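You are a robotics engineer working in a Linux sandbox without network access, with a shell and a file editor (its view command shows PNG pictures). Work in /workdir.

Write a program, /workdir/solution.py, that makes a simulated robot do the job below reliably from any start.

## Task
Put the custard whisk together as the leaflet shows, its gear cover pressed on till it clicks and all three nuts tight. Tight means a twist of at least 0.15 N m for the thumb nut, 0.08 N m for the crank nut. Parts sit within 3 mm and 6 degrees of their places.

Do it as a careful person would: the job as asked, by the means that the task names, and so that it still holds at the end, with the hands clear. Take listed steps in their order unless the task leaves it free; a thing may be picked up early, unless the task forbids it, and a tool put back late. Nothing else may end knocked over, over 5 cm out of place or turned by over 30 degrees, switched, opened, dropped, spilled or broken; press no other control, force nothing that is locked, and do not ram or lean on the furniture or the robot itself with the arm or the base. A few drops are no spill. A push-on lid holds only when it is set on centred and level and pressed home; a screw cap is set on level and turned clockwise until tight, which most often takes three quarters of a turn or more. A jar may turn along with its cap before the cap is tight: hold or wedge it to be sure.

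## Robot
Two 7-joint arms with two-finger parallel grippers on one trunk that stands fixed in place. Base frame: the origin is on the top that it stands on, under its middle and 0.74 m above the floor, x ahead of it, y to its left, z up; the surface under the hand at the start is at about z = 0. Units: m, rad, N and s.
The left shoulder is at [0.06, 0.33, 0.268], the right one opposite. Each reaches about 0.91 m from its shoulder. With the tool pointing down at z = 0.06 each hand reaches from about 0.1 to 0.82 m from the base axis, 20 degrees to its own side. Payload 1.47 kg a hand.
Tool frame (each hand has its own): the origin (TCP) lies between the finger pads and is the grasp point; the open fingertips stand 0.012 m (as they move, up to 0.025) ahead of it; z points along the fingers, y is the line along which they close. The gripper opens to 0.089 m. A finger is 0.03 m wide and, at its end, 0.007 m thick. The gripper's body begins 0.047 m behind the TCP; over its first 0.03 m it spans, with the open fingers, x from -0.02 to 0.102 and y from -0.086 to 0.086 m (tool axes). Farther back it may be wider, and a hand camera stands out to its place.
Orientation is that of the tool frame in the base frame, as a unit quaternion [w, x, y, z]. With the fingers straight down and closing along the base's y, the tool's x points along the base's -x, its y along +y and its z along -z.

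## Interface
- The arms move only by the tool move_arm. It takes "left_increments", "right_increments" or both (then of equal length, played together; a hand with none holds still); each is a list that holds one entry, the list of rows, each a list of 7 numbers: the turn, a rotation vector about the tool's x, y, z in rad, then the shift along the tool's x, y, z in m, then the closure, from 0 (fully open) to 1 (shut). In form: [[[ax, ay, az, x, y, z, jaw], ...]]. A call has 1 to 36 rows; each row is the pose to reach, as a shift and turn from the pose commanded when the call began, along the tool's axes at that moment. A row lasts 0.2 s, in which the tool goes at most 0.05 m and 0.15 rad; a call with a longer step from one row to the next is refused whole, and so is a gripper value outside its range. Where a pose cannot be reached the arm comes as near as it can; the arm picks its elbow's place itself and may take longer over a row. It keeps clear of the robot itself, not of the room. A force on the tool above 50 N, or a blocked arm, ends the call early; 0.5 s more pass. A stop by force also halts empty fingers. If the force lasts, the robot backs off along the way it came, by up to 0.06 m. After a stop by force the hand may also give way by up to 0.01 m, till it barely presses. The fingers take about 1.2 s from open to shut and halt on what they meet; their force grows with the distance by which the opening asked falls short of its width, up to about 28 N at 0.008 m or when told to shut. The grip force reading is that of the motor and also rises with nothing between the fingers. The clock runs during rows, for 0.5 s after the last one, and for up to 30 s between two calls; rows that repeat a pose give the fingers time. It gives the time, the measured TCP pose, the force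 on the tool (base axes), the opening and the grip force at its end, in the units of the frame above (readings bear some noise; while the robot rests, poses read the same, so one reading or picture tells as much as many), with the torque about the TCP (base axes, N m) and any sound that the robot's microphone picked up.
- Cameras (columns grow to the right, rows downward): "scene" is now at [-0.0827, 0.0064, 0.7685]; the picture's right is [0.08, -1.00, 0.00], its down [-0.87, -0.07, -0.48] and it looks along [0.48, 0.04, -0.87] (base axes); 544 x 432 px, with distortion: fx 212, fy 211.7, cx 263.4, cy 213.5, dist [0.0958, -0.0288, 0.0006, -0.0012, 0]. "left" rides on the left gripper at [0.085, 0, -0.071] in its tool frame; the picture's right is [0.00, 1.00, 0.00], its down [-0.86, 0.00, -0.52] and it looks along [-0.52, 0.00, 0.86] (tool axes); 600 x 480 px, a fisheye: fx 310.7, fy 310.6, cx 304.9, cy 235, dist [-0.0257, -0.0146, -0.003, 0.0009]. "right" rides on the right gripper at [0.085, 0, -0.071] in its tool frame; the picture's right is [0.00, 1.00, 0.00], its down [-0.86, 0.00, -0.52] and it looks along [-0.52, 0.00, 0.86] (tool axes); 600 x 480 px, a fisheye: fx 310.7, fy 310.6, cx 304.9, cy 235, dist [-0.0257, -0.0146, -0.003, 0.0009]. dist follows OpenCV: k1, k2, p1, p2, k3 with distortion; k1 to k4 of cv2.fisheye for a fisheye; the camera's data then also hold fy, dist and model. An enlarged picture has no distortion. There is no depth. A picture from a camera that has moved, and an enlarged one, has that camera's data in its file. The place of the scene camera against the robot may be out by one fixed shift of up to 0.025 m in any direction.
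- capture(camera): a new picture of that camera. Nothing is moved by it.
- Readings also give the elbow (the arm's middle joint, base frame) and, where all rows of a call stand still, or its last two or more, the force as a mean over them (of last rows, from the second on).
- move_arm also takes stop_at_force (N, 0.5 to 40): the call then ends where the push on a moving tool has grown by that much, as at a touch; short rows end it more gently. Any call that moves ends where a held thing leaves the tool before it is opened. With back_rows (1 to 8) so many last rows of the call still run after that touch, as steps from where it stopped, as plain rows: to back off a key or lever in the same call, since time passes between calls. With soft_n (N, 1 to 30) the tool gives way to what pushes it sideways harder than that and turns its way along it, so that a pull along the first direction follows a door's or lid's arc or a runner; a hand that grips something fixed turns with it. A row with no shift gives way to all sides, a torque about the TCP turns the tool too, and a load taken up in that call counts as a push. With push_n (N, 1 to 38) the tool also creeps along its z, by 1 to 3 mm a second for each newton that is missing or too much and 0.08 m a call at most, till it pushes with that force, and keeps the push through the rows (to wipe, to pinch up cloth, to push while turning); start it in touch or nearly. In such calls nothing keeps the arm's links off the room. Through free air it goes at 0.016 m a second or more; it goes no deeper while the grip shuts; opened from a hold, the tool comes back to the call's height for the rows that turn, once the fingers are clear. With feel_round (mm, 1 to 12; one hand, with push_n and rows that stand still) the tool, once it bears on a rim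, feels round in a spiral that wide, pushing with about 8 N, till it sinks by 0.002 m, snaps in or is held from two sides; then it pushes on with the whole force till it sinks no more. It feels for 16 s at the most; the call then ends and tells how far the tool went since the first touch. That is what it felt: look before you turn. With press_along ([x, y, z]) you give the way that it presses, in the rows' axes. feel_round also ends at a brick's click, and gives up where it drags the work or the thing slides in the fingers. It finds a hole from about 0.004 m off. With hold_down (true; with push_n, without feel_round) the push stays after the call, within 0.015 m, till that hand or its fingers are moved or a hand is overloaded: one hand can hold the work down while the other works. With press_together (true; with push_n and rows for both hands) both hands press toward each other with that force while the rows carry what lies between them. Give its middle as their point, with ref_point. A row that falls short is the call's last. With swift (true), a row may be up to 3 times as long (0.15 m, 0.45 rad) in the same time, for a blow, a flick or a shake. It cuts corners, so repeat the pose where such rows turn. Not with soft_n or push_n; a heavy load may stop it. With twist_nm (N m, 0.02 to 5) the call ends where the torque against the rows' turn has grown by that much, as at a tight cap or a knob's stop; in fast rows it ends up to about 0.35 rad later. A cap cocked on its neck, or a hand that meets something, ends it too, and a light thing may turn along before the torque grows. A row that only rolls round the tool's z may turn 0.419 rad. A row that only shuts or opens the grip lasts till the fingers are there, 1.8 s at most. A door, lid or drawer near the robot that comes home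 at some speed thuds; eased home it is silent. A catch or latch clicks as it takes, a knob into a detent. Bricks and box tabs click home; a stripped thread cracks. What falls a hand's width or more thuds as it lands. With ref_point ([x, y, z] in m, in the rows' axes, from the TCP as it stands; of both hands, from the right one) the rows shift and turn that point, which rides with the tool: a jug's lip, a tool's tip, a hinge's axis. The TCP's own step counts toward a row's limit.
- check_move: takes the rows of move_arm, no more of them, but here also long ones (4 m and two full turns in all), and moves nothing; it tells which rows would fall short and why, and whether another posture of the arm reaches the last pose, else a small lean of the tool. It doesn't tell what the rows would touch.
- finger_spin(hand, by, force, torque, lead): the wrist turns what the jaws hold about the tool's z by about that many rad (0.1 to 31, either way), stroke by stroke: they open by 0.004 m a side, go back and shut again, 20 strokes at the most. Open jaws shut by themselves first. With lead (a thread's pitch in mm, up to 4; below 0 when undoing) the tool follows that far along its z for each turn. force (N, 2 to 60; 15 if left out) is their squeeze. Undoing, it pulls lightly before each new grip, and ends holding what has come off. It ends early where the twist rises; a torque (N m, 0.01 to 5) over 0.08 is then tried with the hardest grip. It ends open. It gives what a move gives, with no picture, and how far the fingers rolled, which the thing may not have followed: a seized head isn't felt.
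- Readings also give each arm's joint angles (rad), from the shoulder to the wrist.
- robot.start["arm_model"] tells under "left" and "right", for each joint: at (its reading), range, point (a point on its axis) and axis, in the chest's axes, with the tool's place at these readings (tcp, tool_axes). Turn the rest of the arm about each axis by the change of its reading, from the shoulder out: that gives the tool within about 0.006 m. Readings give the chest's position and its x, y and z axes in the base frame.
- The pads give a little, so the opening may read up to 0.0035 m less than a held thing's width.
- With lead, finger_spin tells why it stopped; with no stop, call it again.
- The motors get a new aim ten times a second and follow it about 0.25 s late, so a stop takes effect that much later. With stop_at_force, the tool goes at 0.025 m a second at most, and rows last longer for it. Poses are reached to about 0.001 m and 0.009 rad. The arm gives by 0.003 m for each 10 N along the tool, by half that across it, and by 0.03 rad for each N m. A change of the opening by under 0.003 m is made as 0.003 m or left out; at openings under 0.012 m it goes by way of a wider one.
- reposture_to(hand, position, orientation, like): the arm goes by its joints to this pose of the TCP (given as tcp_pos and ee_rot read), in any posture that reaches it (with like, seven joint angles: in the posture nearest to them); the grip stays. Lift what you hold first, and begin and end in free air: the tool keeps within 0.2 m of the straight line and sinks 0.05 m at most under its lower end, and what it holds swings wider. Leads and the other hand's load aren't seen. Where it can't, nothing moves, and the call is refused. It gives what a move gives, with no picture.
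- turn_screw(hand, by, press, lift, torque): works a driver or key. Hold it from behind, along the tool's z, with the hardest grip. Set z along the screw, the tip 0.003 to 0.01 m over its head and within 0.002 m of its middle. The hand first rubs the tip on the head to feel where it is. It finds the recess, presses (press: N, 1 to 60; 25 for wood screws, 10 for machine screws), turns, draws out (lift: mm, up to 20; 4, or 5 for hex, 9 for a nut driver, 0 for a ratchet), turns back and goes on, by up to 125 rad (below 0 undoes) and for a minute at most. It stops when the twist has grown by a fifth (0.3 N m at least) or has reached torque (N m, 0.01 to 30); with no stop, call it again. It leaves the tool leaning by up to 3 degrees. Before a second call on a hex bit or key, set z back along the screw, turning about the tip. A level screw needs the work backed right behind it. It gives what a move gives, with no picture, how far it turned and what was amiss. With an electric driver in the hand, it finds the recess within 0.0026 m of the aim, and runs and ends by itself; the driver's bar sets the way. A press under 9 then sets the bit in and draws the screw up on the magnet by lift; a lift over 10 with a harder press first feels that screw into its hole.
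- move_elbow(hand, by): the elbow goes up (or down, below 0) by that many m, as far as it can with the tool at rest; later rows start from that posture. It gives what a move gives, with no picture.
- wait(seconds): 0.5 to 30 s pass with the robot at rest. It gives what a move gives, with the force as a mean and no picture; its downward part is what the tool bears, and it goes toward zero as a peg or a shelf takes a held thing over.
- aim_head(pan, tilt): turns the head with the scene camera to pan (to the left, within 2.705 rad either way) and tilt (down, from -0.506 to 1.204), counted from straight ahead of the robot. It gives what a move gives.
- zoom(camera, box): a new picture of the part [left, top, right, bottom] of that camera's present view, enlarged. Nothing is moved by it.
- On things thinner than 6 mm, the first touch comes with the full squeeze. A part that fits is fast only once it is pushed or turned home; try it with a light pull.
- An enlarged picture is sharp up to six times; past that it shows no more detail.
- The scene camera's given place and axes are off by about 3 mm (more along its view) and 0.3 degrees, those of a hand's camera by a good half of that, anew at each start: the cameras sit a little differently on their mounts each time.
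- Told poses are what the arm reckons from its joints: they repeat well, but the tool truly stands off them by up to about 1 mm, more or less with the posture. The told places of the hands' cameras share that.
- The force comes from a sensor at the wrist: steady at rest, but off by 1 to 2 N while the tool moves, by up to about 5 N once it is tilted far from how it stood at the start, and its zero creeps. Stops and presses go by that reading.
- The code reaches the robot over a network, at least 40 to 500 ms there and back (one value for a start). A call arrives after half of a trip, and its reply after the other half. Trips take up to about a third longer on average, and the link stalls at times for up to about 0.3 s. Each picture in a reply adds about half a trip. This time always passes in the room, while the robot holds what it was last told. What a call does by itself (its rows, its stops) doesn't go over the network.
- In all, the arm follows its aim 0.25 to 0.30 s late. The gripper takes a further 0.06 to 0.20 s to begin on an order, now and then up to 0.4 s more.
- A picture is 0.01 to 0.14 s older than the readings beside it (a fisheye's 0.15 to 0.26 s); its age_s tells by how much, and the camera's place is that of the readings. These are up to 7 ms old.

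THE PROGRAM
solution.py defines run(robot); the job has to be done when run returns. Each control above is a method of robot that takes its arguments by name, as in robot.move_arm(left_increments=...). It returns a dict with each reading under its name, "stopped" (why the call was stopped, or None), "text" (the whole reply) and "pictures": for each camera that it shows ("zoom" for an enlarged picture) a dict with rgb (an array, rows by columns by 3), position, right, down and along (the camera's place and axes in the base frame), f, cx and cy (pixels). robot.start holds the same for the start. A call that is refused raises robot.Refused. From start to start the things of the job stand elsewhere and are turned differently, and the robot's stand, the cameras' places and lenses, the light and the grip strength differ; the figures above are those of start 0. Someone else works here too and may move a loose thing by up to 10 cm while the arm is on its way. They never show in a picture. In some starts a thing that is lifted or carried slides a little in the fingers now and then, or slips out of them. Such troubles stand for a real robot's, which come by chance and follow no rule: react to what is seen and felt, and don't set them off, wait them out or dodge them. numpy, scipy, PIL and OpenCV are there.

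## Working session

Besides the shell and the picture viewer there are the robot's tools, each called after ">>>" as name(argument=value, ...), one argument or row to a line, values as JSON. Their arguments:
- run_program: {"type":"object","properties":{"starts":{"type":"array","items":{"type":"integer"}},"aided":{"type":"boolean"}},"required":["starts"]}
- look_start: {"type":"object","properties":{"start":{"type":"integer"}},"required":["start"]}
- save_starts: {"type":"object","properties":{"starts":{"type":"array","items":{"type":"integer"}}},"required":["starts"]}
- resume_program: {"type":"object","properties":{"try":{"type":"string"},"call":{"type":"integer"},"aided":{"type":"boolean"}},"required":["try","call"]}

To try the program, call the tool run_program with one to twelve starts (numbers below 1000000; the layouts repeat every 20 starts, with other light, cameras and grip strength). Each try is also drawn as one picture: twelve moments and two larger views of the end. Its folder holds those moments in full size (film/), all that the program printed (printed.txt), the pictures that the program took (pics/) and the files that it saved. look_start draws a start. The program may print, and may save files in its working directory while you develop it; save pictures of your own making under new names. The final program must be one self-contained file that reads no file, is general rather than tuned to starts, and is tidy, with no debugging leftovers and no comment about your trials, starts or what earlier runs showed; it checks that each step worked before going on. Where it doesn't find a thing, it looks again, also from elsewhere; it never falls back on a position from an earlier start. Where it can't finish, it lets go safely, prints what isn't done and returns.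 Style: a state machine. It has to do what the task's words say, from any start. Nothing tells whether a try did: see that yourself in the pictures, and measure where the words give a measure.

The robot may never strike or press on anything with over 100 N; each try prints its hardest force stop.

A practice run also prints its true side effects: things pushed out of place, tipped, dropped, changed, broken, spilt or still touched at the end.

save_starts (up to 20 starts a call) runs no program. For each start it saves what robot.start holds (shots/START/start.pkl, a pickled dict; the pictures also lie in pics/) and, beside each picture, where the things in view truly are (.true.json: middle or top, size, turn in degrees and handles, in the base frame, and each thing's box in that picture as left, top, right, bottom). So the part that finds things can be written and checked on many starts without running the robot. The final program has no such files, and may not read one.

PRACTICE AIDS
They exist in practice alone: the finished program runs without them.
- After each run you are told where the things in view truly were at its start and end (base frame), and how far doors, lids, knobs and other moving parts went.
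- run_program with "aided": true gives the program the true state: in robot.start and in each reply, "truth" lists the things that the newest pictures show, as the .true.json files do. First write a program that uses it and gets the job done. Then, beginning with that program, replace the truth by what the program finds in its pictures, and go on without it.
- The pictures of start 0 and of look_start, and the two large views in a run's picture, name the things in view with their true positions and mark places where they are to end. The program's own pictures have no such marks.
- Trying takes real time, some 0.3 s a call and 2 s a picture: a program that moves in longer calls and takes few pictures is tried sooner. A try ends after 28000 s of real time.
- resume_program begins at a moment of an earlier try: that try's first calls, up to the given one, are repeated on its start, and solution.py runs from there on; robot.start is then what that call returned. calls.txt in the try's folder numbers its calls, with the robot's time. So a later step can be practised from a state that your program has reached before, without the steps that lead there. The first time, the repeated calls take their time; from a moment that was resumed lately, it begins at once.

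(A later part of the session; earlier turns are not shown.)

```bash
cd /workdir && cat dev/p3_arm.py dev/p4_table.py
```

```text
# ---------------------------------------------------------------------------------------------
# Arms
# ---------------------------------------------------------------------------------------------

class Kinematics:
    """The arm's joints, to foresee which poses it reaches and which way its wrist has to turn."""

    def __init__(self, start, side):
        model = start["arm_model"][side]
        chest = shift(start["chest position"])
        self.at = np.array(model["at"])
        self.limits = np.array(model["range"])
        self.points = apply(chest, model["point"])
        self.axes = unit(np.array(model["axis"]))
        self.tool = chest @ frame(*model["tool_axes"], model["tcp"])
        self.shoulder = self.points[1]

    def chain(self, joints):
        """The tool's pose, and each joint's point and axis."""
        rot, offset = np.eye(3), np.zeros(3)
        points, axes = np.empty((7, 3)), np.empty((7, 3))
        for i in range(7):
            points[i], axes[i] = rot @ self.points[i] + offset, rot @ self.axes[i]
            rot = rot @ cv2.Rodrigues(self.axes[i] * (joints[i] - self.at[i]))[0]
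            offset = points[i] - rot @ self.points[i]
        pose = np.eye(4)
        pose[:3, :3] = rot
        return placed(pose, offset) @ self.tool, points, axes

    def follow(self, pose, joints, rounds=8):
        """Joints for a pose near the given joints' own, with the elbow drawn upright; None if there are none."""
        joints = np.array(joints, float)
        for _ in range(rounds):
            tool, points, axes = self.chain(joints)
            error = np.r_[pose[:3, 3] - tool[:3, 3], 0.3 * rotvec_of(pose @ tool.T)]
            jacobian = np.vstack([np.cross(axes, tool[:3, 3] - points).T, 0.3 * axes.T])
            solve = jacobian.T @ np.linalg.inv(jacobian @ jacobian.T + 1e-4 * np.eye(6))
            wish = np.zeros(7)
            wish[2] = -0.5 * joints[2]
            step = solve @ error + wish - solve @ (jacobian @ wish)
            joints += step * min(1.0, 0.6 / (np.abs(step).max() + 1e-9))
            if norm(error) < 2e-3 and np.abs(step).max() < 0.03:
                break
        return joints if norm(error) < 5e-3 else None

    def posture(self, pose):
        """The arm's natural joints for a pose, or None."""
        wrist = pose[:3, 3] - 0.25 * pose[:3, 2] - self.shoulder
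        joints = np.array([self.axes[0][2] * np.arctan2(wrist[1], wrist[0]), -0.3, 0, 2.4, 0, 1.0, 0])
        tool, _, axes = self.chain(joints)
        aligned = turn(swing(tool[:3, 2], pose[:3, 2])) @ tool
        joints[6] = rotvec_of(pose @ aligned.T) @ pose[:3, 2] * np.sign(axes[6] @ tool[:3, 2])
        joints = self.follow(pose, joints, 25)
        return None if joints is None else np.r_[joints[:6], wrap(joints[6])]

    def margin(self, joints):
        """How far the nearest joint is from its limit."""
        if joints is None:
            return -1.0
        return float(np.minimum(joints - self.limits[:, 0], self.limits[:, 1] - joints).min())


def glide(start, goal, step=0.04, roll=0.0, round_about=None):
    """Poses from start to goal, straight or round a vertical axis; lean and roll change evenly."""
    leans = [swing(-EZ, pose[:3, 2]) for pose in (start, goal)]
    yaws = [yaw_of(turn(-lean) @ pose @ FINGERS_DOWN) for lean, pose in zip(leans, (start, goal))]
    rolled = roll + wrap(yaws[1] - yaws[0] - roll)
    swept = np.hypot(rolled, norm(leans[1] - leans[0]))
    shares = np.linspace(0, 1, 30)[:, None]
    track = start[:3, 3] + (goal[:3, 3] - start[:3, 3]) * shares
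    if round_about is not None:
        ends = np.log([complex(*(pose[:2, 3] - round_about[:2])) for pose in (start, goal)])
        arc = np.exp(ends[0] + (ends[1] - ends[0]) * shares[:, 0])
        track[:, :2] = round_about[:2] + np.c_[arc.real, arc.imag]
    length = 29 * np.linalg.norm(np.diff(track, axis=0), axis=1).max()
    count = int(np.ceil(max(length / step, swept / min(0.13, step * 6), 1)))
    return [shift([np.interp(s, shares[:, 0], column) for column in track.T])
            @ turn(leans[0] + (leans[1] - leans[0]) * s) @ spin(yaws[0] + rolled * s) @ FINGERS_DOWN
            for s in np.arange(1, count + 1) / count]


def camera_pose(picture):
    return frame(picture["right"], picture["down"], picture["along"], picture["position"])


class Arm:
    """One arm with its gripper and camera. Rows are reckoned from the pose that was last measured."""

    def __init__(self, robot, side):
        self.robot, self.side = robot, side
        self.kinematics = Kinematics(robot.start, side)
        self.lens = robot.start["pictures"][side]
        self.read(robot.start)
        self.mount = self.told_mount = inverse(self.pose) @ camera_pose(self.lens)
        self.asked = min(self.opening, WIDEST)
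        self.load = self.grip = None

    def read(self, reply):
        w, x, y, z = reply[self.side + "_ee_rot"]
        self.pose = shift(reply[self.side + "_tcp_pos"]) @ turn(Rotation.from_quat([x, y, z, w]).as_rotvec())
        self.joints = np.array(reply[self.side + "_joint angles"])
        self.opening = reply[self.side + "_opening"]
        self.force = np.array(reply[self.side + "_ft_force"])
        self.moment = np.array(reply[self.side + "_moment"])
        return reply

    @property
    def place(self):
        return self.pose[:3, 3].copy()

    def rows(self, poses):
        closure = float(np.clip(1 - self.asked / WIDEST, 0, 1))
        steps = [inverse(self.pose) @ pose for pose in poses]
        return {self.side + "_increments": [[[*map(float, rotvec_of(s)), *map(float, s[:3, 3]), closure]
                                             for s in steps]]}

    def play(self, poses, **options):
        """One call, whatever comes of it."""
        return self.read(self.robot.move_arm(**self.rows(poses), **options))

    def follow(self, poses):
        """Goes through poses in free air."""
        for first in range(0, len(poses), 20):
            part = poses[first:first + 20]
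            if max(np.divide(gap_between(self.pose, part[0]), (0.049, 0.148))) > 1:
                part = glide(self.pose, part[0])[:-1] + part
            stopped = self.play(part)["stopped"]
            distance, angle = gap_between(self.pose, part[-1])
            if stopped or distance > 12 * MM or angle > 4 * DEG:
                raise Trouble(f"the {self.side} arm did not get where it was sent ({stopped})")

    def set_opening(self, width):
        self.asked = width
        return self.play([self.pose])

    def pixel_of(self, points):
        """Where points show in the hand camera's whole picture."""
        local = apply(inverse(self.pose @ self.mount), points)
        angle = np.arctan2(np.linalg.norm(local[..., :2], axis=-1), local[..., 2])[..., None]
        bent = angle * (1 + self.lens["dist"][0] * angle ** 2 + self.lens["dist"][1] * angle ** 4)
        return np.array([self.lens["cx"], self.lens["cy"]]) + self.lens["f"] * bent * unit(local[..., :2])

    def picture(self, box):
        shot = self.robot.zoom(camera=self.side, box=[int(side) for side in box])["pictures"]["zoom"]
        self.pose = placed(camera_pose(shot) @ inverse(self.told_mount), self.place)
        return View(shot["rgb"], self.pose @ self.mount, shot["f"], (shot["cx"], shot["cy"]),
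                    [(hand_shape(round(self.opening / MM)), self.pose)])

    def picture_of(self, points, border=8 * MM):
        """An enlarged picture that takes in these points."""
        pixels = self.pixel_of(np.vstack([np.reshape(points, (-1, 3)) + border * way for way in (*np.eye(3), *-np.eye(3))]))
        size = np.array(self.lens["rgb"].shape[1::-1])
        pixels = np.clip(pixels, 0, size)
        half = np.minimum(max(np.ptp(pixels, axis=0).max(), 100), size) / 2
        middle = np.clip((pixels.min(0) + pixels.max(0)) / 2, half, size - half)
        return self.picture([*(middle - half), *(middle + half)])


# ---------------------------------------------------------------------------------------------
# What is known of the table, and finding things on it
# ---------------------------------------------------------------------------------------------

CELL = 3 * MM
GRID = np.dstack([*np.meshgrid(np.arange(-0.06, 0.75, CELL), np.arange(-0.66, 0.72, CELL), indexing="ij"), np.zeros((270, 460))])
LEVEL = ((30 * MM, 30 * MM, 0.7 * MM), (0.2 * DEG, 0.2 * DEG, 10 * DEG))


@dataclass(eq=False)
class Thing:
    kind: str
    pose: np.ndarray
    fitted: bool = False

    @property
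    def shape(self):
        return SHAPES[self.kind]

    @property
    def middle(self):
        return apply(self.pose, self.shape.middle)

    @property
    def corners(self):
        return apply(self.pose, self.shape.corners)


def mosaic(views, tint, height, hiders=()):
    """A tint over the grid at some height, as the mean of the views, and where any view shows the grid."""
    total, weight = np.zeros((2, *GRID.shape[:2]), np.float32)
    for view in views:
        pixels, depth = view.project(GRID + EZ * height)
        pixels = np.where(depth[..., None] > 0.01, pixels, -9).astype(np.float32)
        free = 1 - cv2.dilate(view.silhouette([*view.blockers, *hiders]), np.ones((9, 9))).astype(np.float32)
        seen = cv2.remap(free, pixels, None, cv2.INTER_NEAREST)
        seen *= (unit(view.eye - GRID)[..., 2] ** 8).astype(np.float32)
        total += seen * cv2.remap(view.tint(tint), pixels, None, cv2.INTER_LINEAR)
        weight += seen
    return total / (weight + 1e-9), weight > 0


def sweep(layers, yaws):
    """Level poses, best first, at which outlines (mm) cover the most of their evidence maps."""
    reach = int(max(np.abs(outline).max() for _, outlines in layers for outline, _ in outlines) * 1.42 * MM / CELL) + 1
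    best, best_yaw = np.full(GRID.shape[:2], -np.inf), np.zeros(GRID.shape[:2])
    for yaw in yaws:
        score = 0
        for evidence, outlines in layers:
            kernel = np.zeros((2 * reach + 1,) * 2, np.float32)
            for outline, weight in outlines:
                cv2.fillConvexPoly(kernel, (apply(spin(yaw), outline)[:, 1::-1] * MM / CELL + reach + 0.5).astype(np.int32), weight)
            score = score + cv2.filter2D(evidence, -1, kernel, borderType=cv2.BORDER_CONSTANT)
        best_yaw[score > best] = yaw
        best = np.maximum(best, score)
    return [shift(GRID[cell]) @ spin(best_yaw[cell]) for cell in peaks(best, 0.12, 0)]


def peaks(score, apart, least):
    size = 2 * int(apart / CELL) + 1
    cells = np.argwhere((score > least) & (score >= cv2.dilate(score, np.ones((size, size)))))
    return sorted(map(tuple, cells), key=lambda cell: -score[cell])


def matches(kind, site, floor, view, slack, keep):
    """The poses near a site, lying on that floor, whose edges best match the view."""
    shape = SHAPES[kind]
    cell = max(shape.radius / 42, 0.6 * MM)
    span = int(slack / cell)
    size = 2 * (int(1.25 * shape.radius / cell) + span + 2)
    local = view.aimed(site, size / 2 * cell, size)
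    tensor = cv2.GaussianBlur(local.tensor(0.7), (0, 0), 0.6)
    strengths = [np.maximum(edge_strength(tensor, np.cos(a), np.sin(a)), 0) for a in np.arange(12) * np.pi / 12]
    clear = [cv2.GaussianBlur(cv2.dilate(s / (s + 0.03), np.ones((3, 3))), (0, 0), 0.8) for s in strengths]
    windows = np.lib.stride_tricks.sliding_window_view(np.float32(clear), (2 * span + 1,) * 2, (1, 2))
    found = []
    for rest in KINDS[kind].rests:
        height = floor - apply(rest, shape.corners - shape.middle)[:, 2].min()
        middle = local.on_plane(local.centre, height)
        points, tangents, weights = shape.template(unit(view.eye - middle) @ rest[:3, :3])
        pixels, normals, _ = edge_normals(local, middle + apply(rest, points), apply(rest, tangents))
        columns, rows = np.clip(np.rint(pixels).astype(int) - span, 0, size - 2 * span - 1).T
        bins = np.rint(np.arctan2(normals[:, 1], normals[:, 0]) * 12 / np.pi).astype(int) % 12
        score = np.tensordot(np.float32(weights), windows[bins, rows, columns], 1)
        row, column = np.unravel_index(score.argmax(), score.shape)
        middle = local.on_plane(local.centre + [column - span, row - span], height)
        found.append((score.max(), shift(middle) @ rest @ shift(-shape.middle)))
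    chosen = []
    for _, pose in sorted(found, key=lambda item: -item[0]):
        if all(angle_between(pose[:3, 2], other[:3, 2]) > 12 * DEG
               or norm(apply(pose, shape.middle) - apply(other, shape.middle)) > 6 * MM for other in chosen):
            chosen.append(pose)
        if len(chosen) == keep:
            break
    return chosen


def tint_share(kind, pose, view):
    """How well the colours inside a part's outline suit it, from 0 to 1."""
    shape = SHAPES[kind]
    pixels = view.project(apply(pose, shape.core))[0]
    columns, rows = pixels[view.sees(apply(pose, shape.core))].astype(int).T
    if len(rows) == 0:
        return 0.0
    if kind == "beater":
        return 1 - float(np.mean(view.tint("red")[rows, columns]))
    return float(view.tint("ivory" if kind == "small gear" else KINDS[kind].tint)[rows, columns].mean())


class Table:
    def __init__(self, arms):
        self.things = [Thing("arm base", shift(arm.kinematics.shoulder * [1, 1, 0])) for arm in arms]
        self.things.append(Thing("mast", np.eye(4)))

    def all(self, *kinds):
        return [thing for thing in self.things if thing.kind in kinds]

    def loose(self, kind):
        return [thing for thing in self.all(kind) if not thing.fitted]

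    def hiders(self, *but):
        return [(thing.shape, thing.pose) for thing in self.things
                if thing not in but and thing.kind not in ("board", "block", "wall")]

    def floor(self, point):
        """The height of the table or board under a point."""
        boards = [board for board in self.all("board", "block") if (np.abs(
            apply(inverse(board.pose), point) - board.shape.middle) < board.shape.corners.max(0))[:2].all()]
        return max([board.corners[:, 2].max() for board in boards], default=0.0)

    def find_fixtures(self, views):
        self.things = self.all("arm base", "mast")
        self.find_leaflet(views)
        self.find_jar(views)
        self.find_boards(views)

    def add_level(self, kind, poses, views, reach, least):
        views = [view.behind(self.hiders()) for view in views]
        fits = [fit_edges(SHAPES[kind], pose, facing(views, SHAPES[kind], pose, 3), reach, LEVEL, play=MM) for pose in poses]
        fit = max(fits, key=lambda fit: fit.score, default=None)
        if fit is None or fit.score < least:
            raise Trouble(f"the {kind} is not to be seen")
        self.things.append(Thing(kind, fit.pose))
        note(kind, fit)
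        return self.things[-1]

    def find_leaflet(self, views):
        """By its two red drawings of the finished whisk, and the print above them."""
        layers = []
        for height, y0, y1 in ((42, -176, -72), (58, -27, 71)):
            x = height / np.tan(62 * DEG)
            layers.append((mosaic(views, "red", height * MM, self.hiders())[0],
                           [(rectangle(x - 24, x + 24, y0 - 20, y1 + 20, 0), -0.5), (rectangle(x - 9, x + 9, y0, y1, 0), 1)]))
        layers.append((mosaic(views, "busy", 0.115, self.hiders())[0], [(rectangle(50, 72, -200, 200, 0), 0.25)]))
        poses = [pose @ spin(yaw * DEG) for pose in sweep(layers, np.arange(-12, 13, 2) * DEG)[:2] for yaw in (-2, 2)]
        leaflet = self.add_level("leaflet", poses, views, 10 * MM, 0.12)
        self.things.append(Thing("wall", shift(EX * (leaflet.pose[0, 3] + 0.2))))

    def find_jar(self, views):
        red, _ = mosaic(views, "red", LUG_TOP * MM, self.hiders())
        outlines = [(circle(112, 0), -0.3), (rectangle(-102, 102, -14, 14, 0), 1), (circle(71, 0), 1), (circle(60, 0), -0.5)]
        return self.add_level("jar", sweep([(red, outlines)], np.arange(0, 180, 5) * DEG)[:2], views, 8 * MM, 0.15)

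    def find_boards(self, views):
        wood, seen = mosaic(views, "wood", 10 * MM, self.hiders())
        outlines = [(rectangle(-135, 135, -150, 150, 0), -1), (rectangle(-120, 120, -135, 135, 0), 1)]
        poses = sweep([(wood - 0.3 * seen, outlines)], np.arange(-90, 90, 3) * DEG)
        boards = [self.add_level("board", poses[k:k + 1], views, 8 * MM, 0.1) for k in (0, 1)]
        self.add_level("block", [board.pose @ spin(yaw) @ shift([-0.05, 0.06, 0.01]) for board in boards
                                 for yaw in (0, np.pi)], views, 3 * MM, 0.05)

    def measure(self, kind, pose, views, reach, *but):
        """A loose part's fit in the views, scored by its edges and its colour."""
        shape = SHAPES[kind]
        views = facing([view.behind(self.hiders(*but)) for view in views], shape, pose, 2)
        fit = fit_edges(shape, pose, views, reach, ((6 * MM, 6 * MM, 6 * MM if len(views) > 1 else MM), 15 * DEG),
                        play=0.7 * MM, most=400)
        fit.scores *= min(1.0, 0.3 + 1.1 * max(tint_share(kind, fit.pose, view) for view in views))
        fit.scores *= min(1.0, max(share_seen(shape, fit.pose, view) for view in views) / 0.7)
        return fit

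    def identify(self, kind, site, views, *but, slack=None, keep=3):
        """The best fit of a part of this kind near a site, however it lies."""
        view = facing([view.behind(self.hiders(*but)) for view in views], SHAPES[kind], shift(site - SHAPES[kind].middle), 1)[0]
        poses = matches(kind, site, min(self.floor(site), 10 * MM), view, slack or KINDS[kind].slack, keep)
        reach = 2.5 * MM + SHAPES[kind].radius / 20
        return max((self.measure(kind, pose, views, reach, *but) for pose in poses), key=lambda fit: fit.support)

    def find(self, kind, views):
        """Looks for the missing parts of a kind, and adds those that it finds."""
        traits = KINDS[kind]
        missing = traits.count - len(self.all(kind))
        height = 25 * MM if kind in ("beater", "crank", "cover") else 18 * MM
        evidence, _ = mosaic(views, traits.tint, height, self.hiders())
        x, y = self.all("leaflet")[0].pose[:2, 3]
        evidence[(GRID[..., 0] > x + 0.2) | (np.abs(GRID[..., 1] - y) > 0.6)] = 0
        evidence = cv2.GaussianBlur(evidence, (0, 0), traits.spread / CELL)
        cells = peaks(evidence, 1.5 * traits.spread, 0.04)[:missing + (4 if traits.tint == "busy" else 2)]
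        fits = [self.identify(kind, GRID[cell] + EZ * height, views) for cell in cells]
        for fit in sorted(fits, key=lambda fit: -fit.score):
            thing = Thing(kind, fit.pose)
            note(kind, fit)
            if fit.score > 0.1 and len(self.all(kind)) < traits.count and all(
                    norm(thing.middle - other.middle) > 20 * MM for other in self.all(kind)):
                self.things.append(thing)


def share_seen(shape, pose, view):
    return float(view.sees(apply(pose, shape.points[::max(1, len(shape.points) // 40)])).mean())


def facing(views, shape, pose, count):
    """The views that show a thing best."""
    merits = [share_seen(shape, pose, view) ** 2 / norm(apply(pose, shape.middle) - view.eye) for view in views]
    order = np.argsort(merits)[::-1][:count]
    return [views[k] for k in order if merits[k] >= 0.25 * merits[order[0]]]


def note(*a):
    pass
```

```bash
cd /workdir && cat dev/shim.py dev/x_survey.py dev/lib.py tools/build.sh tools/sv.py tools/tfind.py tools/lay.py; python3 tools/lay.py
```

```text
# ===== dev shim (never in the final program) =====
import time, pickle, os
np.set_printoptions(precision=2, suppress=True, linewidth=190)
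T0=time.time(); NPIC=[0]; TAG=['']; NCALL=[0]
def say(*a):
    with open('log.txt','a') as f: print('[%4.0f]'%(time.time()-T0),*a,file=f)
def pz(P): return '%s t%.1f y%.1f'%(np.round(P[:3,3]*1000,1),tilt_of(P)/DEG,yaw_of(P)/DEG)
class Spy:
    def __init__(s,robot): s.r=robot; s.start=robot.start; s.Refused=robot.Refused; s.last=robot.start
    def __getattr__(s,name):
        f=getattr(s.r,name)
        def call(**kw):
            t=time.time(); r=f(**kw); NCALL[0]+=1; s.last=r
            side=kw.get('hand') or ('left' if 'left_increments' in kw else 'right' if 'right_increments' in kw else None)
            extra=[l[:260] for l in r['text'].split('\n') if l and not l.startswith(('left_','right_','chest','time_s','head','truth')) and 'allow a turn' not in l]
            o={k:v for k,v in kw.items() if 'increments' not in k and k!='hand'}
            if name=='zoom': say('#%d'%NCALL[0],'zoom',NPIC[0],kw['camera'],kw['box'],'dt%.1f'%(time.time()-t))
            elif name=='check_move':
                if 'in reach' not in r['text']: say('#%d'%NCALL[0],'check',r['text'][:300])
            elif side:
                n=len(kw[side+'_increments'][0]) if side+'_increments' in kw else name
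                say('#%d'%NCALL[0],side[0].upper(),n,o or '','dt%.1f'%(time.time()-t),np.round(np.array(r[side+'_tcp_pos'])*1000,1),'F',np.round(r[side+'_ft_force'],1),'M',np.round(r[side+'_moment'],2),'op%.1f'%(r[side+'_opening']*1000),'q7 %.2f'%r[side+'_joint angles'][6],extra or '')
            else: say('#%d'%NCALL[0],name,o,extra)
            return r
        return call
_picture=Arm.picture
def picture(self,box):
    v=_picture(self,box); v.number=NPIC[0]
    os.makedirs('views',exist_ok=True)
    pickle.dump(dict(png=cv2.imencode('.png',v.rgb,[cv2.IMWRITE_PNG_COMPRESSION,1])[1],camera=v.camera,focal=v.focal,centre=v.centre,tool=self.pose,opening=self.opening,side=self.side,tag=TAG[0],box=box,truth=self.robot.last.get('truth')),open('views/%03d.pkl'%NPIC[0],'wb')); NPIC[0]+=1
    return v
Arm.picture=picture
def goto(a,T):
    for roll in (0,3.8,-3.8):
        path=glide(a.pose,T,0.045,roll); q=a.joints; ok=True
        for P in path:
            q=a.kinematics.follow(P,q)
            if a.kinematics.margin(q)<0.02: ok=False; break
        if ok: return a.follow(path+[T])
    say('NO PATH',T[:3,3]); raise Trouble('x')
def run(robot):
    robot=Spy(robot); L,R=Arm(robot,'left'),Arm(robot,'right')
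    def up(a,y,s): goto(a,tool_pose([0.33,y,0.30],s*90*DEG,-15*DEG))
    def shots(a):
        TAG[0]='survey'; a.picture([75,30,320,275]); a.picture([290,30,535,275])
    def cal(a):
        TAG[0]='finger'; a.picture([110,270,230,410]); a.picture([385,270,505,410])
    up(L,0.60,1); shots(L)
    for y in (-0.12,-0.30,-0.48):
        up(R,y,-1); shots(R)
        if y==-0.09: cal(R)
    for y in (0.43,0.25):
        up(L,y,1); shots(L)
    cal(L)
import pickle,sys,inspect,time,json,glob,os
for _f in sorted(glob.glob('/workdir/dev/p[0-9]*.py')): exec(compile(open(_f).read(),_f,'exec'))
def pz(P): return '%s t%.1f y%.1f'%(np.round(P[:3,3]*1000,1),tilt_of(P)/DEG,yaw_of(P)/DEG)
def load(run,n):
    d=pickle.load(open(f'/workdir/runs/{run}/views/{n:03d}.pkl','rb'))
    v=View(cv2.imdecode(d['png'],1),d['camera'],d['focal'],d['centre'],[(hand_shape(round(d['opening']*1000)),d['tool'])]); v.tool=d['tool']; v.side=d['side']; v.tag=d['tag']; v.opening=d['opening']; v.number=n; v.truth=d.get('truth')
    return v
def truth(s):
    T={}
    for c in ('scene','left','right'):
        for t in json.load(open(f'/workdir/shots/{s%20}/pics/000_{c}.true.json'))['things']: T[(t['name'],tuple(t['centre']))]=t
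    return [t for t in T.values() if t['centre'][2]<0.5]
np.set_printoptions(precision=2,suppress=True,linewidth=170)
def mkview(p,fix=np.eye(4)):
    C=np.eye(4); C[:3,:3]=Rotation.from_matrix(np.c_[p['right'],p['down'],p['along']]).as_matrix(); C[:3,3]=p['position']
    return View(p['rgb'],C@fix,p['f'],[p['cx'],p['cy']])
def draw(shape,pose,view,slip=(0,0),sc=1.0,crop=True,col=(0,255,0),im=None):
    idx,w,_=visible_edges(shape,pose,view,900); px,d=view.project(apply(pose,shape.points[idx]))
    if im is None: im=(255*(view.rgb[:,:,::-1]/255.)**0.7).astype(np.uint8).copy()
    if len(idx)==0: return im
    px=px+np.array(slip)*view.focal/d.mean()
    if crop:
        c=(px.min(0)+px.max(0))/2; r=(px.max(0)-px.min(0)).max()*0.56; N=int(400*sc); k=N/2/r
        im=cv2.warpAffine(im,np.array([[k,0,N/2-k*c[0]],[0,k,N/2-k*c[1]]]),(N,N),flags=cv2.INTER_CUBIC); px=(px-c)*k+N/2
    for p in px: cv2.circle(im,(int(p[0]*16),int(p[1]*16)),8,col,-1,cv2.LINE_AA,4)
    return im
def grid(ims,cols):
    H=max(i.shape[0] for i in ims); W=max(i.shape[1] for i in ims)
    M=np.zeros(((len(ims)+cols-1)//cols*H,cols*W,3),np.uint8)
    for k,i in enumerate(ims): M[k//cols*H:k//cols*H+i.shape[0],k%cols*W:k%cols*W+i.shape[1]]=i
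    return M
def fitdims(fn,pose,views,free=None,init={},reach=(1.5,1,0.7,0.5,0.3,0.25),play=0.4,sig=1.5,fixpose=None,spacing=0.8):
    D={k:float(v.default) for k,v in inspect.signature(fn).parameters.items()}; D.update(init); D0=dict(D)
    free=list(D) if free is None else free
    slips=np.zeros((len(views),2)); n=6+2*len(views)+len(free)
    for rc in reach:
      for rep in range(2):
        S=Shape(*fn(**D),spacing=spacing); dP=[]
        for k in free:
            S2=Shape(*fn(**{**D,k:D[k]+0.01}),spacing=50); de=(S2.ends-S.ends)[S.edge]/0.01
            dP.append(de[:,0]*(1-S.share)+de[:,1]*S.share)
        pivot=apply(pose,S.middle); Js=[];os_=[];ws=[]
        for k,v in enumerate(views):
            idx,w,_=visible_edges(S,pose,v,1200); P=apply(pose,S.points[idx]); px,nr,d=edge_normals(v,P,S.tangents[idx]@pose[:3,:3].T); sc=v.focal/d
            win=max(rc*MM*sc.mean(),2.2); o,c=match_edges(v,px+slips[k]*sc.mean(),nr,win)
            push=np.c_[nr,-(nr*(px-v.centre)/v.focal).sum(1)]@v.camera[:3,:3].T
            J=np.zeros((len(idx),n)); J[:,:6]=np.c_[push,np.cross(P-pivot,push)]; J[:,6+2*k:8+2*k]=nr
            for j,dp in enumerate(dP): J[:,6+2*len(views)+j]=((dp[idx]@pose[:3,:3].T)*push).sum(1)
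            Js.append(J); os_.append(o/sc); ws.append(np.c_[w*c,np.full(len(w),0.35*win/sc.mean())])
        J=np.vstack(Js); o=np.concatenate(os_); w=np.vstack(ws)
        pr=np.r_[[1/0.01**2]*3,[1/0.2**2]*3,[1/(play*MM)**2]*(2*len(views)),[1/sig**2]*len(free)]
        state=np.r_[np.zeros(6),slips.ravel(),[D[k]-D0[k] for k in free]]; st=np.zeros(n)
        for _ in range(4):
            W=200*w[:,0]/(w[:,1]**2+(o-J@st)**2); st=np.linalg.solve(np.diag(pr)+J.T@(J*W[:,None]),J.T@(o*W)-pr*state)
        pose=shift(pivot+st[:3])@turn(st[3:6])@shift(-pivot)@pose; slips+=st[6:6+2*len(views)].reshape(-1,2)
        for j,k in enumerate(free): D[k]+=st[6+2*len(views)+j]
    return D,pose,slips,Shape(*fn(**D),spacing=spacing)
def survey_views(run):
    V=[load(run,n) for n in range(len(glob.glob(f'/workdir/runs/{run}/views/*.pkl')))]
    S=[v for v in V if v.tag=='survey'][:12]
    out=[stitched(*S[i:i+2]) for i in range(0,len(S),2)]
    for o,s in zip(out,S[::2]): o.side=s.side; o.tool=s.tool
    for side in ('left','right'):
        w=table_colour([o for o in out if o.side==side])
        for o in out:
            if o.side==side: o.white=w
    return out
def bgr(v): return (255*(v.rgb[:,:,::-1]/255.)**0.8).astype(np.uint8).copy()
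#!/bin/bash
# build.sh [extra dev files]  -> solution.py
cd /workdir/dev; cat p[0-9]*.py "$@" > ../solution.py; python3 -m py_compile ../solution.py && wc -l ../solution.py
# sv.py run out cols scale n...   (n may be a-b)
exec(open('/workdir/dev/lib.py').read())
run,out,cols,sc=sys.argv[1:5]; ims=[]
for a in sys.argv[5:]:
    for n in range(int(a.split('-')[0]),int(a.split('-')[-1])+1):
        try: v=load(run,n)
        except FileNotFoundError: continue
        im=cv2.resize((255*(v.rgb[:,:,::-1]/255.)**0.8).astype(np.uint8),None,fx=float(sc),fy=float(sc),interpolation=cv2.INTER_AREA); cv2.putText(im,f'{n} {v.side[0]} {v.tag}',(3,14),0,0.5,(0,255,0),1); ims.append(im)
cv2.imwrite(out,grid(ims,int(cols)))
exec(open('/workdir/dev/lib.py').read())
cv2.setNumThreads(1)
class FA:
    def __init__(s,st,side): s.kinematics=Kinematics(st,side)
verbose='-v' in sys.argv
NOTES=[]
def note(kind,fit): NOTES.append((kind,fit))
ims=[]
for run in [a for a in sys.argv[1:] if a[0]!='-']:
    s=int(run.split('start')[1]); st=pickle.load(open(f'/workdir/shots/{s%20}/start.pkl','rb')); T=truth(s); NOTES.clear()
    t0=time.time(); V=survey_views(run); tb=Table([FA(st,'left'),FA(st,'right')]); tb.find_fixtures(V); t1=time.time()
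    for k in KINDS: tb.find(k,V)
    print(run,'fixtures %.1f parts %.1f'%(t1-t0,time.time()-t1))
    out=[]
    for kind,f in NOTES:
        th=Thing(kind,f.pose); chosen=any(t.pose is f.pose for t in tb.things)
        c=[t for t in T if t['name'].endswith(kind)]
        m=th.middle; t=min(c,key=lambda t:norm(m-t['centre'])) if c else None
        e=norm(m-t['centre'])*1000 if t else 0; dt=tilt_of(f.pose)/DEG-t['tilt'] if t else 0
        if verbose and (chosen or f.score>0.1): print('  ','*' if chosen else ' ',kind,np.round(f.scores,2),np.round(m*1000),'err %.1f dtilt %.0f'%(e,dt))
        if chosen: out.append('%s %.2f%s'%(kind,f.score,'' if (e<7 or kind in ('board','jar','leaflet') and e<12) and abs(dt)<10 else ' !!!e%.0f t%.0f'%(e,dt)))
        elif f.score>0.15: out.append('(%.2f%s)'%(f.score,'=' if e<8 else ''))
    print('  ','; '.join(out),[k for k in KINDS if len(tb.all(k))<KINDS[k].count] or '')
    if '-i' in sys.argv:
        for v in V:
            im=bgr(v)
            for th in tb.things: draw(th.shape,th.pose,v.behind(tb.hiders(th)),crop=False,im=im)
            ims.append(cv2.resize(im,None,fx=0.8,fy=0.8,interpolation=cv2.INTER_AREA))
        cv2.imwrite('/workdir/v/a.png',grid(ims,2))
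        M=[]
        for tint in ('red','yellow','dark','blue','wood','busy'):
            e,seen=mosaic(V,tint,0.02,[(t.shape,t.pose) for t in tb.all('leaflet','jar','arm base','mast')]); M.append(np.dstack([e*255,e*255,e*255+60*~seen]).astype(np.uint8)[::-1,::-1])
        cv2.imwrite('/workdir/v/b.png',grid(M,3))
import json,pickle,glob,numpy as np
for s in range(20):
    st=pickle.load(open(f'shots/{s}/start.pkl','rb'))
    T={}
    for c in ('scene','left','right'):
        for t in json.load(open(f'shots/{s}/pics/000_{c}.true.json'))['things']:
            T[(t['name'],tuple(t['centre']))]=t
    print(s,'L',np.round(st['left_tcp_pos'],2),'R',np.round(st['right_tcp_pos'],2),st.get('head pan, tilt'),np.round(st['pictures']['scene']['position'],3))
    print('   '+'; '.join(f"{k[0].replace('whisk ','')} {t['centre'][0]*1000:.0f},{t['centre'][1]*1000:.0f},{t['centre'][2]*1000:.0f} y{t['yaw']:.0f} t{t['tilt']}" for k,t in sorted(T.items())))
    S={k[0]:tuple(t['size']) for k,t in T.items()}
    if s==0: S0=S
    print('   ',{k:v for k,v in S.items() if S0.get(k)!=v}) if any(S0.get(k)!=v for k,v in S.items()) else 0
0 L [0.4  0.23 0.27] R [ 0.3  -0.11  0.37] [0.082, 1.065] [-0.083  0.006  0.768]
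   beater 268,340,61 y90 t0; beater 323,432,25 y-105 t92; beater board 318,325,14 y-90 t0; crank 138,-163,27 y-131 t12; crank nut 480,-315,8 y86 t180; gear board 298,-234,5 y-76 t0; gear cover 400,-224,23 y12 t0; large gear 286,-401,23 y-80 t13; small gear 245,-97,12 y98 t23; small gear 271,-207,16 y109 t0; thumb nut 199,488,9 y-151 t0; thumb nut 390,425,19 y30 t0; bridge 472,322,39 y-4 t4; jar 262,65,53 y-32 t0; leaflet 563,50,133 y-90 t0
1 L [0.36 0.29 0.33] R [ 0.39 -0.07  0.29] None [-0.016  0.056  1.136]
   beater 188,239,51 y164 t0; beater 231,382,61 y126 t0; beater board 265,396,14 y-89 t0; crank 303,-370,20 y-11 t0; crank nut 409,-248,8 y63 t0; gear board 268,-175,5 y-90 t0; gear cover 328,-137,23 y143 t0; large gear 341,-304,28 y-160 t0; small gear 80,-68,6 y165 t0; small gear 218,-124,16 y96 t0; thumb nut 155,473,19 y96 t0; thumb nut 205,564,9 y91 t0; bridge 397,476,40 y-9 t5; jar 239,89,53 y12 t0; leaflet 531,97,133 y-89 t0
2 L [0.32 0.05 0.37] R [ 0.4  -0.23  0.29] None [-0.138 -0.465  0.85 ]
   beater 229,266,51 y136 t0; beater 315,354,61 y91 t0; crank 369,-422,20 y-178 t0; crank nut 459,-294,18 y-13 t0; gear board 361,-226,5 y-89 t0; gear cover 234,-147,22 y-127 t9; large gear 524,-240,18 y-3 t0; small gear 286,-299,16 y-91 t0; small gear 355,-259,16 y-35 t0; thumb nut 226,385,9 y-19 t0; thumb nut 256,55,9 y112 t0; bridge 476,401,41 y-145 t0; jar 369,54,53 y90 t0; leaflet 615,55,133 y-92 t0
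3 L [0.44 0.15 0.3 ] R [ 0.39 -0.26  0.3 ] None [0.015 0.964 0.496]
   beater 421,346,25 y179 t92; beater 483,229,51 y100 t0; beater board 368,375,14 y-90 t0; crank 243,-80,30 y44 t0; crank nut 480,-224,18 y-125 t0; gear board 368,-175,5 y-90 t0; gear cover 449,-117,23 y-84 t0; large gear 363,-248,28 y65 t0; small gear 354,-148,16 y-96 t0; small gear 384,-405,6 y-12 t0; thumb nut 346,291,19 y-87 t0; thumb nut 360,485,19 y45 t0; bridge 290,558,31 y-178 t0; jar 331,96,53 y120 t0; leaflet 621,121,133 y-91 t0
4 L [0.41 0.2  0.29] R [ 0.37 -0.13  0.32] None [0.07  0.851 0.751]
   beater 222,171,51 y108 t0; beater 347,375,25 y28 t92; beater board 347,386,14 y-94 t0; crank 410,-348,20 y102 t0; crank nut 199,5,8 y-154 t0; gear board 368,-175,5 y-90 t0; gear cover 194,-103,13 y97 t0; large gear 386,-77,28 y153 t0; small gear 343,-185,16 y-95 t0; small gear 537,-177,6 y-103 t0; thumb nut 451,311,19 y-99 t0; thumb nut 508,350,9 y-103 t180; bridge 219,496,39 y74 t10; jar 409,104,53 y-103 t0; leaflet 624,128,133 y-90 t0
5 L [0.4  0.35 0.31] R [ 0.39 -0.07  0.36] None [-0.066 -0.05   1.399]
   beater 237,374,25 y36 t92; beater 307,413,25 y60 t92; beater board 334,468,14 y-86 t0; clamp nut 487,-50,680 y90 t0; clamp nut 487,15,680 y90 t0; crank 225,3,26 y-168 t10; crank nut 397,-171,18 y72 t0; gear cover 431,-57,23 y-102 t0; hand wheel 500,-185,676 y90 t0; large gear 219,110,18 y-163 t0; small gear 318,-133,16 y17 t0; small gear 492,-192,15 y-36 t38; thumb nut 222,586,19 y-42 t0; thumb nut 486,261,9 y25 t0; bridge 468,507,40 y-20 t5; jar 371,206,53 y-90 t0
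    {'clamp nut': (0.032, 0.032, 0.019), 'hand wheel': (0.057, 0.057, 0.012)}
6 L [0.39 0.05 0.32] R [ 0.39 -0.24  0.31] None [-0.124  0.005  1.074]
   beater 212,380,19 y-19 t92; beater 367,294,25 y105 t92; beater board 352,295,14 y-82 t0; crank 388,-179,30 y87 t0; crank nut 309,-355,18 y169 t0; gear board 351,-276,5 y-89 t0; gear cover 189,-226,18 y-103 t11; large gear 431,-440,18 y156 t0; small gear 310,-246,16 y45 t0; small gear 427,-372,16 y-21 t0; thumb nut 237,445,9 y-37 t0; thumb nut 301,196,19 y-22 t0; bridge 426,420,41 y7 t0; jar 332,-7,53 y97 t0; leaflet 626,59,133 y-91 t0
7 L [0.44 0.15 0.27] R [ 0.38 -0.26  0.3 ] None [ 0.067 -0.042  1.089]
   beater 243,252,25 y-142 t92; beater 358,374,25 y-36 t92; beater board 331,333,14 y-91 t0; crank 438,-293,30 y92 t0; crank nut 365,-135,18 y56 t0; gear board 380,-216,5 y-90 t0; gear cover 445,-156,23 y-90 t0; large gear 253,-155,26 y-16 t25; small gear 277,-362,12 y-104 t23; small gear 349,-200,16 y-1 t0; thumb nut 341,199,19 y147 t0; thumb nut 487,142,9 y-7 t0; bridge 303,499,31 y-2 t0; jar 323,48,53 y12 t0; leaflet 613,50,133 y-90 t0
8 L [0.37 0.14 0.32] R [ 0.36 -0.16  0.37] None [0.108 0.883 0.552]
   beater 390,350,25 y8 t92; beater 417,292,25 y8 t92; beater board 368,375,14 y-90 t0; crank 411,-124,30 y80 t0; crank nut 243,-68,18 y-163 t0; gear board 368,-186,5 y-87 t0; gear cover 513,-213,18 y-87 t11; large gear 301,-281,28 y78 t0; small gear 339,-166,16 y172 t0; small gear 434,-309,16 y69 t0; thumb nut 214,256,9 y-91 t0; thumb nut 520,343,9 y157 t0; bridge 510,439,40 y-11 t4; jar 413,100,53 y-79 t0; leaflet 621,87,133 y-90 t0
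9 L [0.38 0.09 0.32] R [ 0.35 -0.18  0.33] None [0.02 0.96 0.51]
   beater 313,371,61 y90 t0; beater 455,248,25 y80 t92; beater board 363,356,14 y-90 t0; crank 505,-385,26 y1 t10; crank nut 500,-300,11 y-93 t90; gear board 366,-255,5 y-92 t0; gear cover 437,-215,23 y173 t0; large gear 413,-400,26 y126 t23; small gear 190,-40,6 y-136 t0; small gear 326,-216,16 y108 t0; thumb nut 268,104,9 y173 t0; thumb nut 404,205,11 y-49 t50; bridge 407,435,41 y75 t0; jar 385,47,53 y-89 t0; leaflet 612,74,133 y-88 t0
10 L [0.37 0.13 0.37] R [ 0.35 -0.18  0.33] None [ 0.037 -0.071  1.07 ]
   beater 222,194,51 y45 t0; beater 392,318,25 y95 t92; beater board 368,325,14 y-90 t0; crank 333,-107,30 y-44 t0; crank nut 275,-343,18 y-162 t0; gear board 355,-223,5 y-88 t0; gear cover 318,-424,13 y2 t0; large gear 439,-161,28 y-36 t0; small gear 336,-253,16 y-43 t0; small gear 588,-339,6 y9 t0; thumb nut 211,257,9 y85 t0; thumb nut 262,121,9 y-148 t0; bridge 478,392,41 y12 t0; jar 378,69,53 y-89 t0; leaflet 621,43,133 y-88 t0
11 L [0.49 0.12 0.26] R [ 0.4  -0.23  0.27] None [-0.358  1.514  0.72 ]
   beater 323,287,61 y92 t0; beater 424,190,25 y-46 t92; beater board 374,274,14 y-88 t0; crank 411,-364,30 y-16 t0; crank nut 528,-338,8 y-86 t0; gear board 322,-276,5 y-82 t0; gear cover 350,-160,23 y7 t0; large gear 169,-174,23 y-113 t16; small gear 310,-259,16 y106 t0; small gear 579,-280,6 y57 t0; strainer disc 510,215,680 y90 t0; thumb nut 214,273,9 y-25 t0; thumb nut 234,-86,9 y-40 t0; bridge 436,354,41 y58 t0; jar 396,14,53 y-93 t0; leaflet 623,-13,133 y-90 t0
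    {'strainer disc': (0.076, 0.076, 0.02)}
12 L [0.47 0.43 0.27] R [ 0.39 -0.04  0.33] None [ 0.003 -0.069  1.09 ]
   beater 257,502,25 y-134 t92; beater 318,497,61 y95 t0; beater board 369,487,14 y-85 t0; crank 272,-245,20 y39 t0; crank nut 336,-202,18 y-91 t0; gear board 368,-75,5 y-90 t0; gear cover 249,-11,23 y91 t0; large gear 215,123,18 y101 t0; small gear 327,-21,16 y103 t0; small gear 502,-245,6 y-38 t0; thumb nut 234,460,12 y85 t90; thumb nut 248,238,9 y24 t0; bridge 435,458,41 y-108 t0; jar 378,194,53 y-99 t0; leaflet 625,185,133 y-93 t0
13 L [0.43 0.17 0.28] R [ 0.44 -0.15  0.29] None [-0.057  0.064  1.126]
   beater 218,340,61 y90 t0; beater 389,237,19 y-180 t92; beater board 268,325,14 y-90 t0; crank 171,-403,12 y-17 t90; crank nut 305,-423,8 y-26 t0; gear board 261,-223,5 y-91 t0; gear cover 114,-108,19 y150 t6; large gear 401,-336,23 y7 t14; small gear 181,80,6 y-134 t0; small gear 286,-241,16 y-97 t0; thumb nut 127,211,9 y144 t0; thumb nut 326,210,19 y-3 t0; bridge 322,405,41 y-85 t0; jar 309,35,53 y-93 t0; leaflet 524,5,133 y-93 t0
14 L [0.41 0.22 0.31] R [ 0.43 -0.16  0.28] None [0.007 0.039 1.113]
   beater 417,346,25 y75 t92; beater 469,231,51 y35 t0; beater board 368,375,14 y-90 t0; crank 350,-104,30 y-4 t0; crank nut 436,-268,18 y142 t0; gear board 370,-170,5 y-93 t0; gear cover 438,-113,23 y-93 t0; large gear 245,-112,26 y31 t25; small gear 360,-163,16 y-26 t0; small gear 553,-276,6 y-77 t0; thumb nut 284,407,19 y-9 t0; thumb nut 468,353,19 y-44 t0; bridge 477,481,41 y-150 t0; jar 387,90,53 y90 t0; leaflet 627,84,133 y-90 t0
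15 L [0.43 0.18 0.3 ] R [ 0.39 -0.24  0.33] None [-0.066 -0.101  1.031]
   beater 185,404,51 y-112 t0; beater 268,404,61 y87 t0; beater board 317,386,14 y-93 t0; crank 441,-221,25 y144 t9; crank nut 426,-43,10 y-5 t14; gear board 298,-171,5 y-98 t0; gear cover 342,-111,23 y19 t0; large gear 311,-337,18 y-16 t0; small gear 193,-148,16 y109 t0; small gear 302,-215,16 y-58 t0; thumb nut 188,172,9 y-100 t0; thumb nut 402,343,19 y69 t0; bridge 429,441,41 y-28 t0; jar 353,110,53 y-80 t0; leaflet 573,119,133 y-91 t0
16 L [0.45 0.1  0.28] R [ 0.37 -0.28  0.34] None [-0.049 -0.08   1.061]
   beater 385,329,25 y34 t92; beater 423,189,25 y-54 t92; beater board 368,275,14 y-90 t0; crank 470,-198,30 y68 t0; crank nut 360,-458,8 y-55 t0; gear board 371,-280,5 y-91 t0; gear cover 204,-66,13 y-147 t0; large gear 265,-434,23 y8 t14; small gear 368,-141,14 y151 t35; small gear 385,-305,16 y95 t0; thumb nut 261,425,9 y13 t0; thumb nut 329,185,19 y-29 t0; bridge 495,338,41 y76 t10; jar 374,16,53 y-86 t0; leaflet 624,-10,133 y-88 t0
17 L [0.43 0.16 0.3 ] R [ 0.37 -0.12  0.31] None [-0.009  0.017  1.094]
   beater 302,277,25 y39 t92; beater 485,305,51 y5 t0; beater board 308,316,14 y-92 t0; crank 144,-179,12 y82 t90; crank nut 290,-97,18 y136 t0; gear board 309,-218,5 y-93 t0; gear cover 435,-258,22 y-32 t8; large gear 280,-398,18 y-15 t0; small gear 274,-145,16 y-106 t0; small gear 285,-203,16 y-67 t0; thumb nut 163,-36,9 y-14 t0; thumb nut 272,484,9 y157 t0; bridge 451,370,40 y-179 t5; jar 310,52,53 y172 t0; leaflet 567,59,133 y-89 t0
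18 L [0.36 0.15 0.32] R [ 0.36 -0.17  0.36] None [0.014 0.934 0.582]
   beater 264,448,25 y78 t92; beater 314,369,61 y96 t0; beater board 365,360,14 y-84 t0; crank 475,-320,30 y75 t0; crank nut 517,-232,8 y47 t0; gear board 368,-225,5 y-90 t0; gear cover 337,-405,18 y36 t6; large gear 217,-226,18 y171 t0; small gear 156,-42,6 y-81 t0; small gear 352,-225,16 y107 t0; thumb nut 265,342,19 y32 t0; thumb nut 302,236,19 y96 t0; bridge 439,448,41 y73 t0; jar 334,47,53 y106 t0; leaflet 619,70,133 y-91 t0
19 L [0.44 0.15 0.29] R [ 0.34 -0.2   0.37] None [ 0.007 -0.069  1.096]
   beater 216,357,22 y2 t114; beater 331,260,25 y-99 t92; beater board 356,290,14 y-81 t0; crank 466,-343,30 y32 t0; crank nut 407,-463,8 y11 t0; gear board 360,-273,5 y-89 t0; gear cover 424,-212,23 y-89 t0; large gear 355,-372,28 y159 t0; small gear 270,-162,16 y-77 t0; small gear 318,-293,16 y-143 t0; thumb nut 263,433,12 y-168 t90; thumb nut 281,185,19 y95 t0; bridge 419,393,41 y-177 t0; jar 397,10,53 y-100 t0; leaflet 623,21,133 y-92 t0
```

View /workdir/start0/pics/000_scene.png

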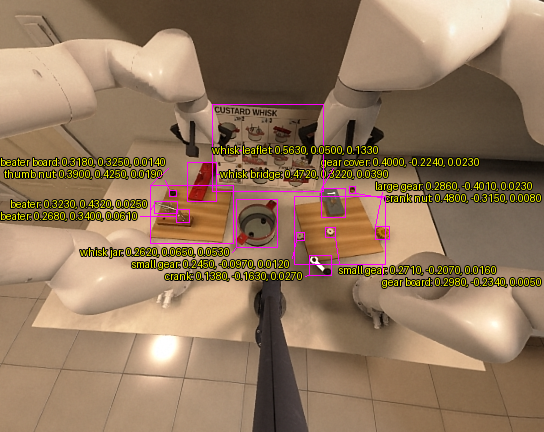

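```bash
cd /workdir && ls runs runs/004_start0 runs/005_start0 runs/003* | head -80; ls runs/003*/pics | head -40; ls v; cat tools/mont.py tools/showlog.py
```

```text
runs:
001_start0
003_start0
004_start0
005_start0
006_start0
006_start1
006_start13
007_start0
007_start1
007_start12
007_start13
007_start17
007_start19
007_start4
007_start5
007_start6
007_start9

runs/003_start0:
calls.txt
film
film.png
log.pkl
pics
printed.txt
solution.py

runs/004_start0:
calls.txt
film
film.png
log.pkl
pics
printed.txt
solution.py

runs/005_start0:
calls.txt
film
film.png
log.pkl
pics
printed.txt
solution.py
000_left.json
000_left.png
000_right.json
000_right.png
000_scene.json
000_scene.png
002_zoom.json
002_zoom.png
004_zoom.json
004_zoom.png
007_zoom.json
007_zoom.png
009_zoom.json
009_zoom.png
011_zoom.json
011_zoom.png
014_zoom.json
014_zoom.png
016_zoom.json
016_zoom.png
017_right.json
017_right.png
020_zoom.json
020_zoom.png
021_zoom.json
021_zoom.png
023_zoom.json
023_zoom.png
025_zoom.json
025_zoom.png
028_zoom.json
028_zoom.png
a.png
b.png
l0.png
l1.png
import sys,cv2,numpy as np
# mont.py out cols scale [rot] files...
out=sys.argv[1]; cols=int(sys.argv[2]); sc=float(sys.argv[3]); fs=sys.argv[4:]
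rot=False
if fs[0]=='rot': rot=True; fs=fs[1:]
ims=[]
for f in fs:
    im=cv2.imread(f)
    if rot: im=im[::-1,::-1].copy()
    im=cv2.resize(im,None,fx=sc,fy=sc,interpolation=cv2.INTER_AREA if sc<1 else cv2.INTER_CUBIC)
    cv2.putText(im,'/'.join(f.split('/')[-3::2])[:-4],(3,12),0,0.4,(0,255,0),1)
    ims.append(im)
H=max(i.shape[0] for i in ims); W=max(i.shape[1] for i in ims)
rows=(len(ims)+cols-1)//cols
M=np.zeros((rows*H,cols*W,3),np.uint8)
for k,i in enumerate(ims):
    M[k//cols*H:k//cols*H+i.shape[0],k%cols*W:k%cols*W+i.shape[1]]=i
cv2.imwrite(out,M)
import sys,pickle,cv2,numpy as np
L=pickle.load(open(sys.argv[1],'rb')); out=sys.argv[2]; cols=int(sys.argv[3]); sc=float(sys.argv[4]); tags=sys.argv[5:]
ims=[]
for i,l in enumerate(L):
    if l[0] in tags or str(i) in tags:
        im=cv2.resize(l[3]['rgb'][:,:,::-1].copy(),None,fx=sc,fy=sc,interpolation=cv2.INTER_AREA if sc<1 else cv2.INTER_CUBIC); cv2.putText(im,f'{i} {l[0]}',(3,14),0,0.5,(0,255,0),1); ims.append(im)
H=max(i.shape[0] for i in ims); W=max(i.shape[1] for i in ims)
M=np.zeros(((len(ims)+cols-1)//cols*H,cols*W,3),np.uint8)
for k,i in enumerate(ims): M[k//cols*H:k//cols*H+i.shape[0],k%cols*W:k%cols*W+i.shape[1]]=i
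cv2.imwrite(out,M)
```

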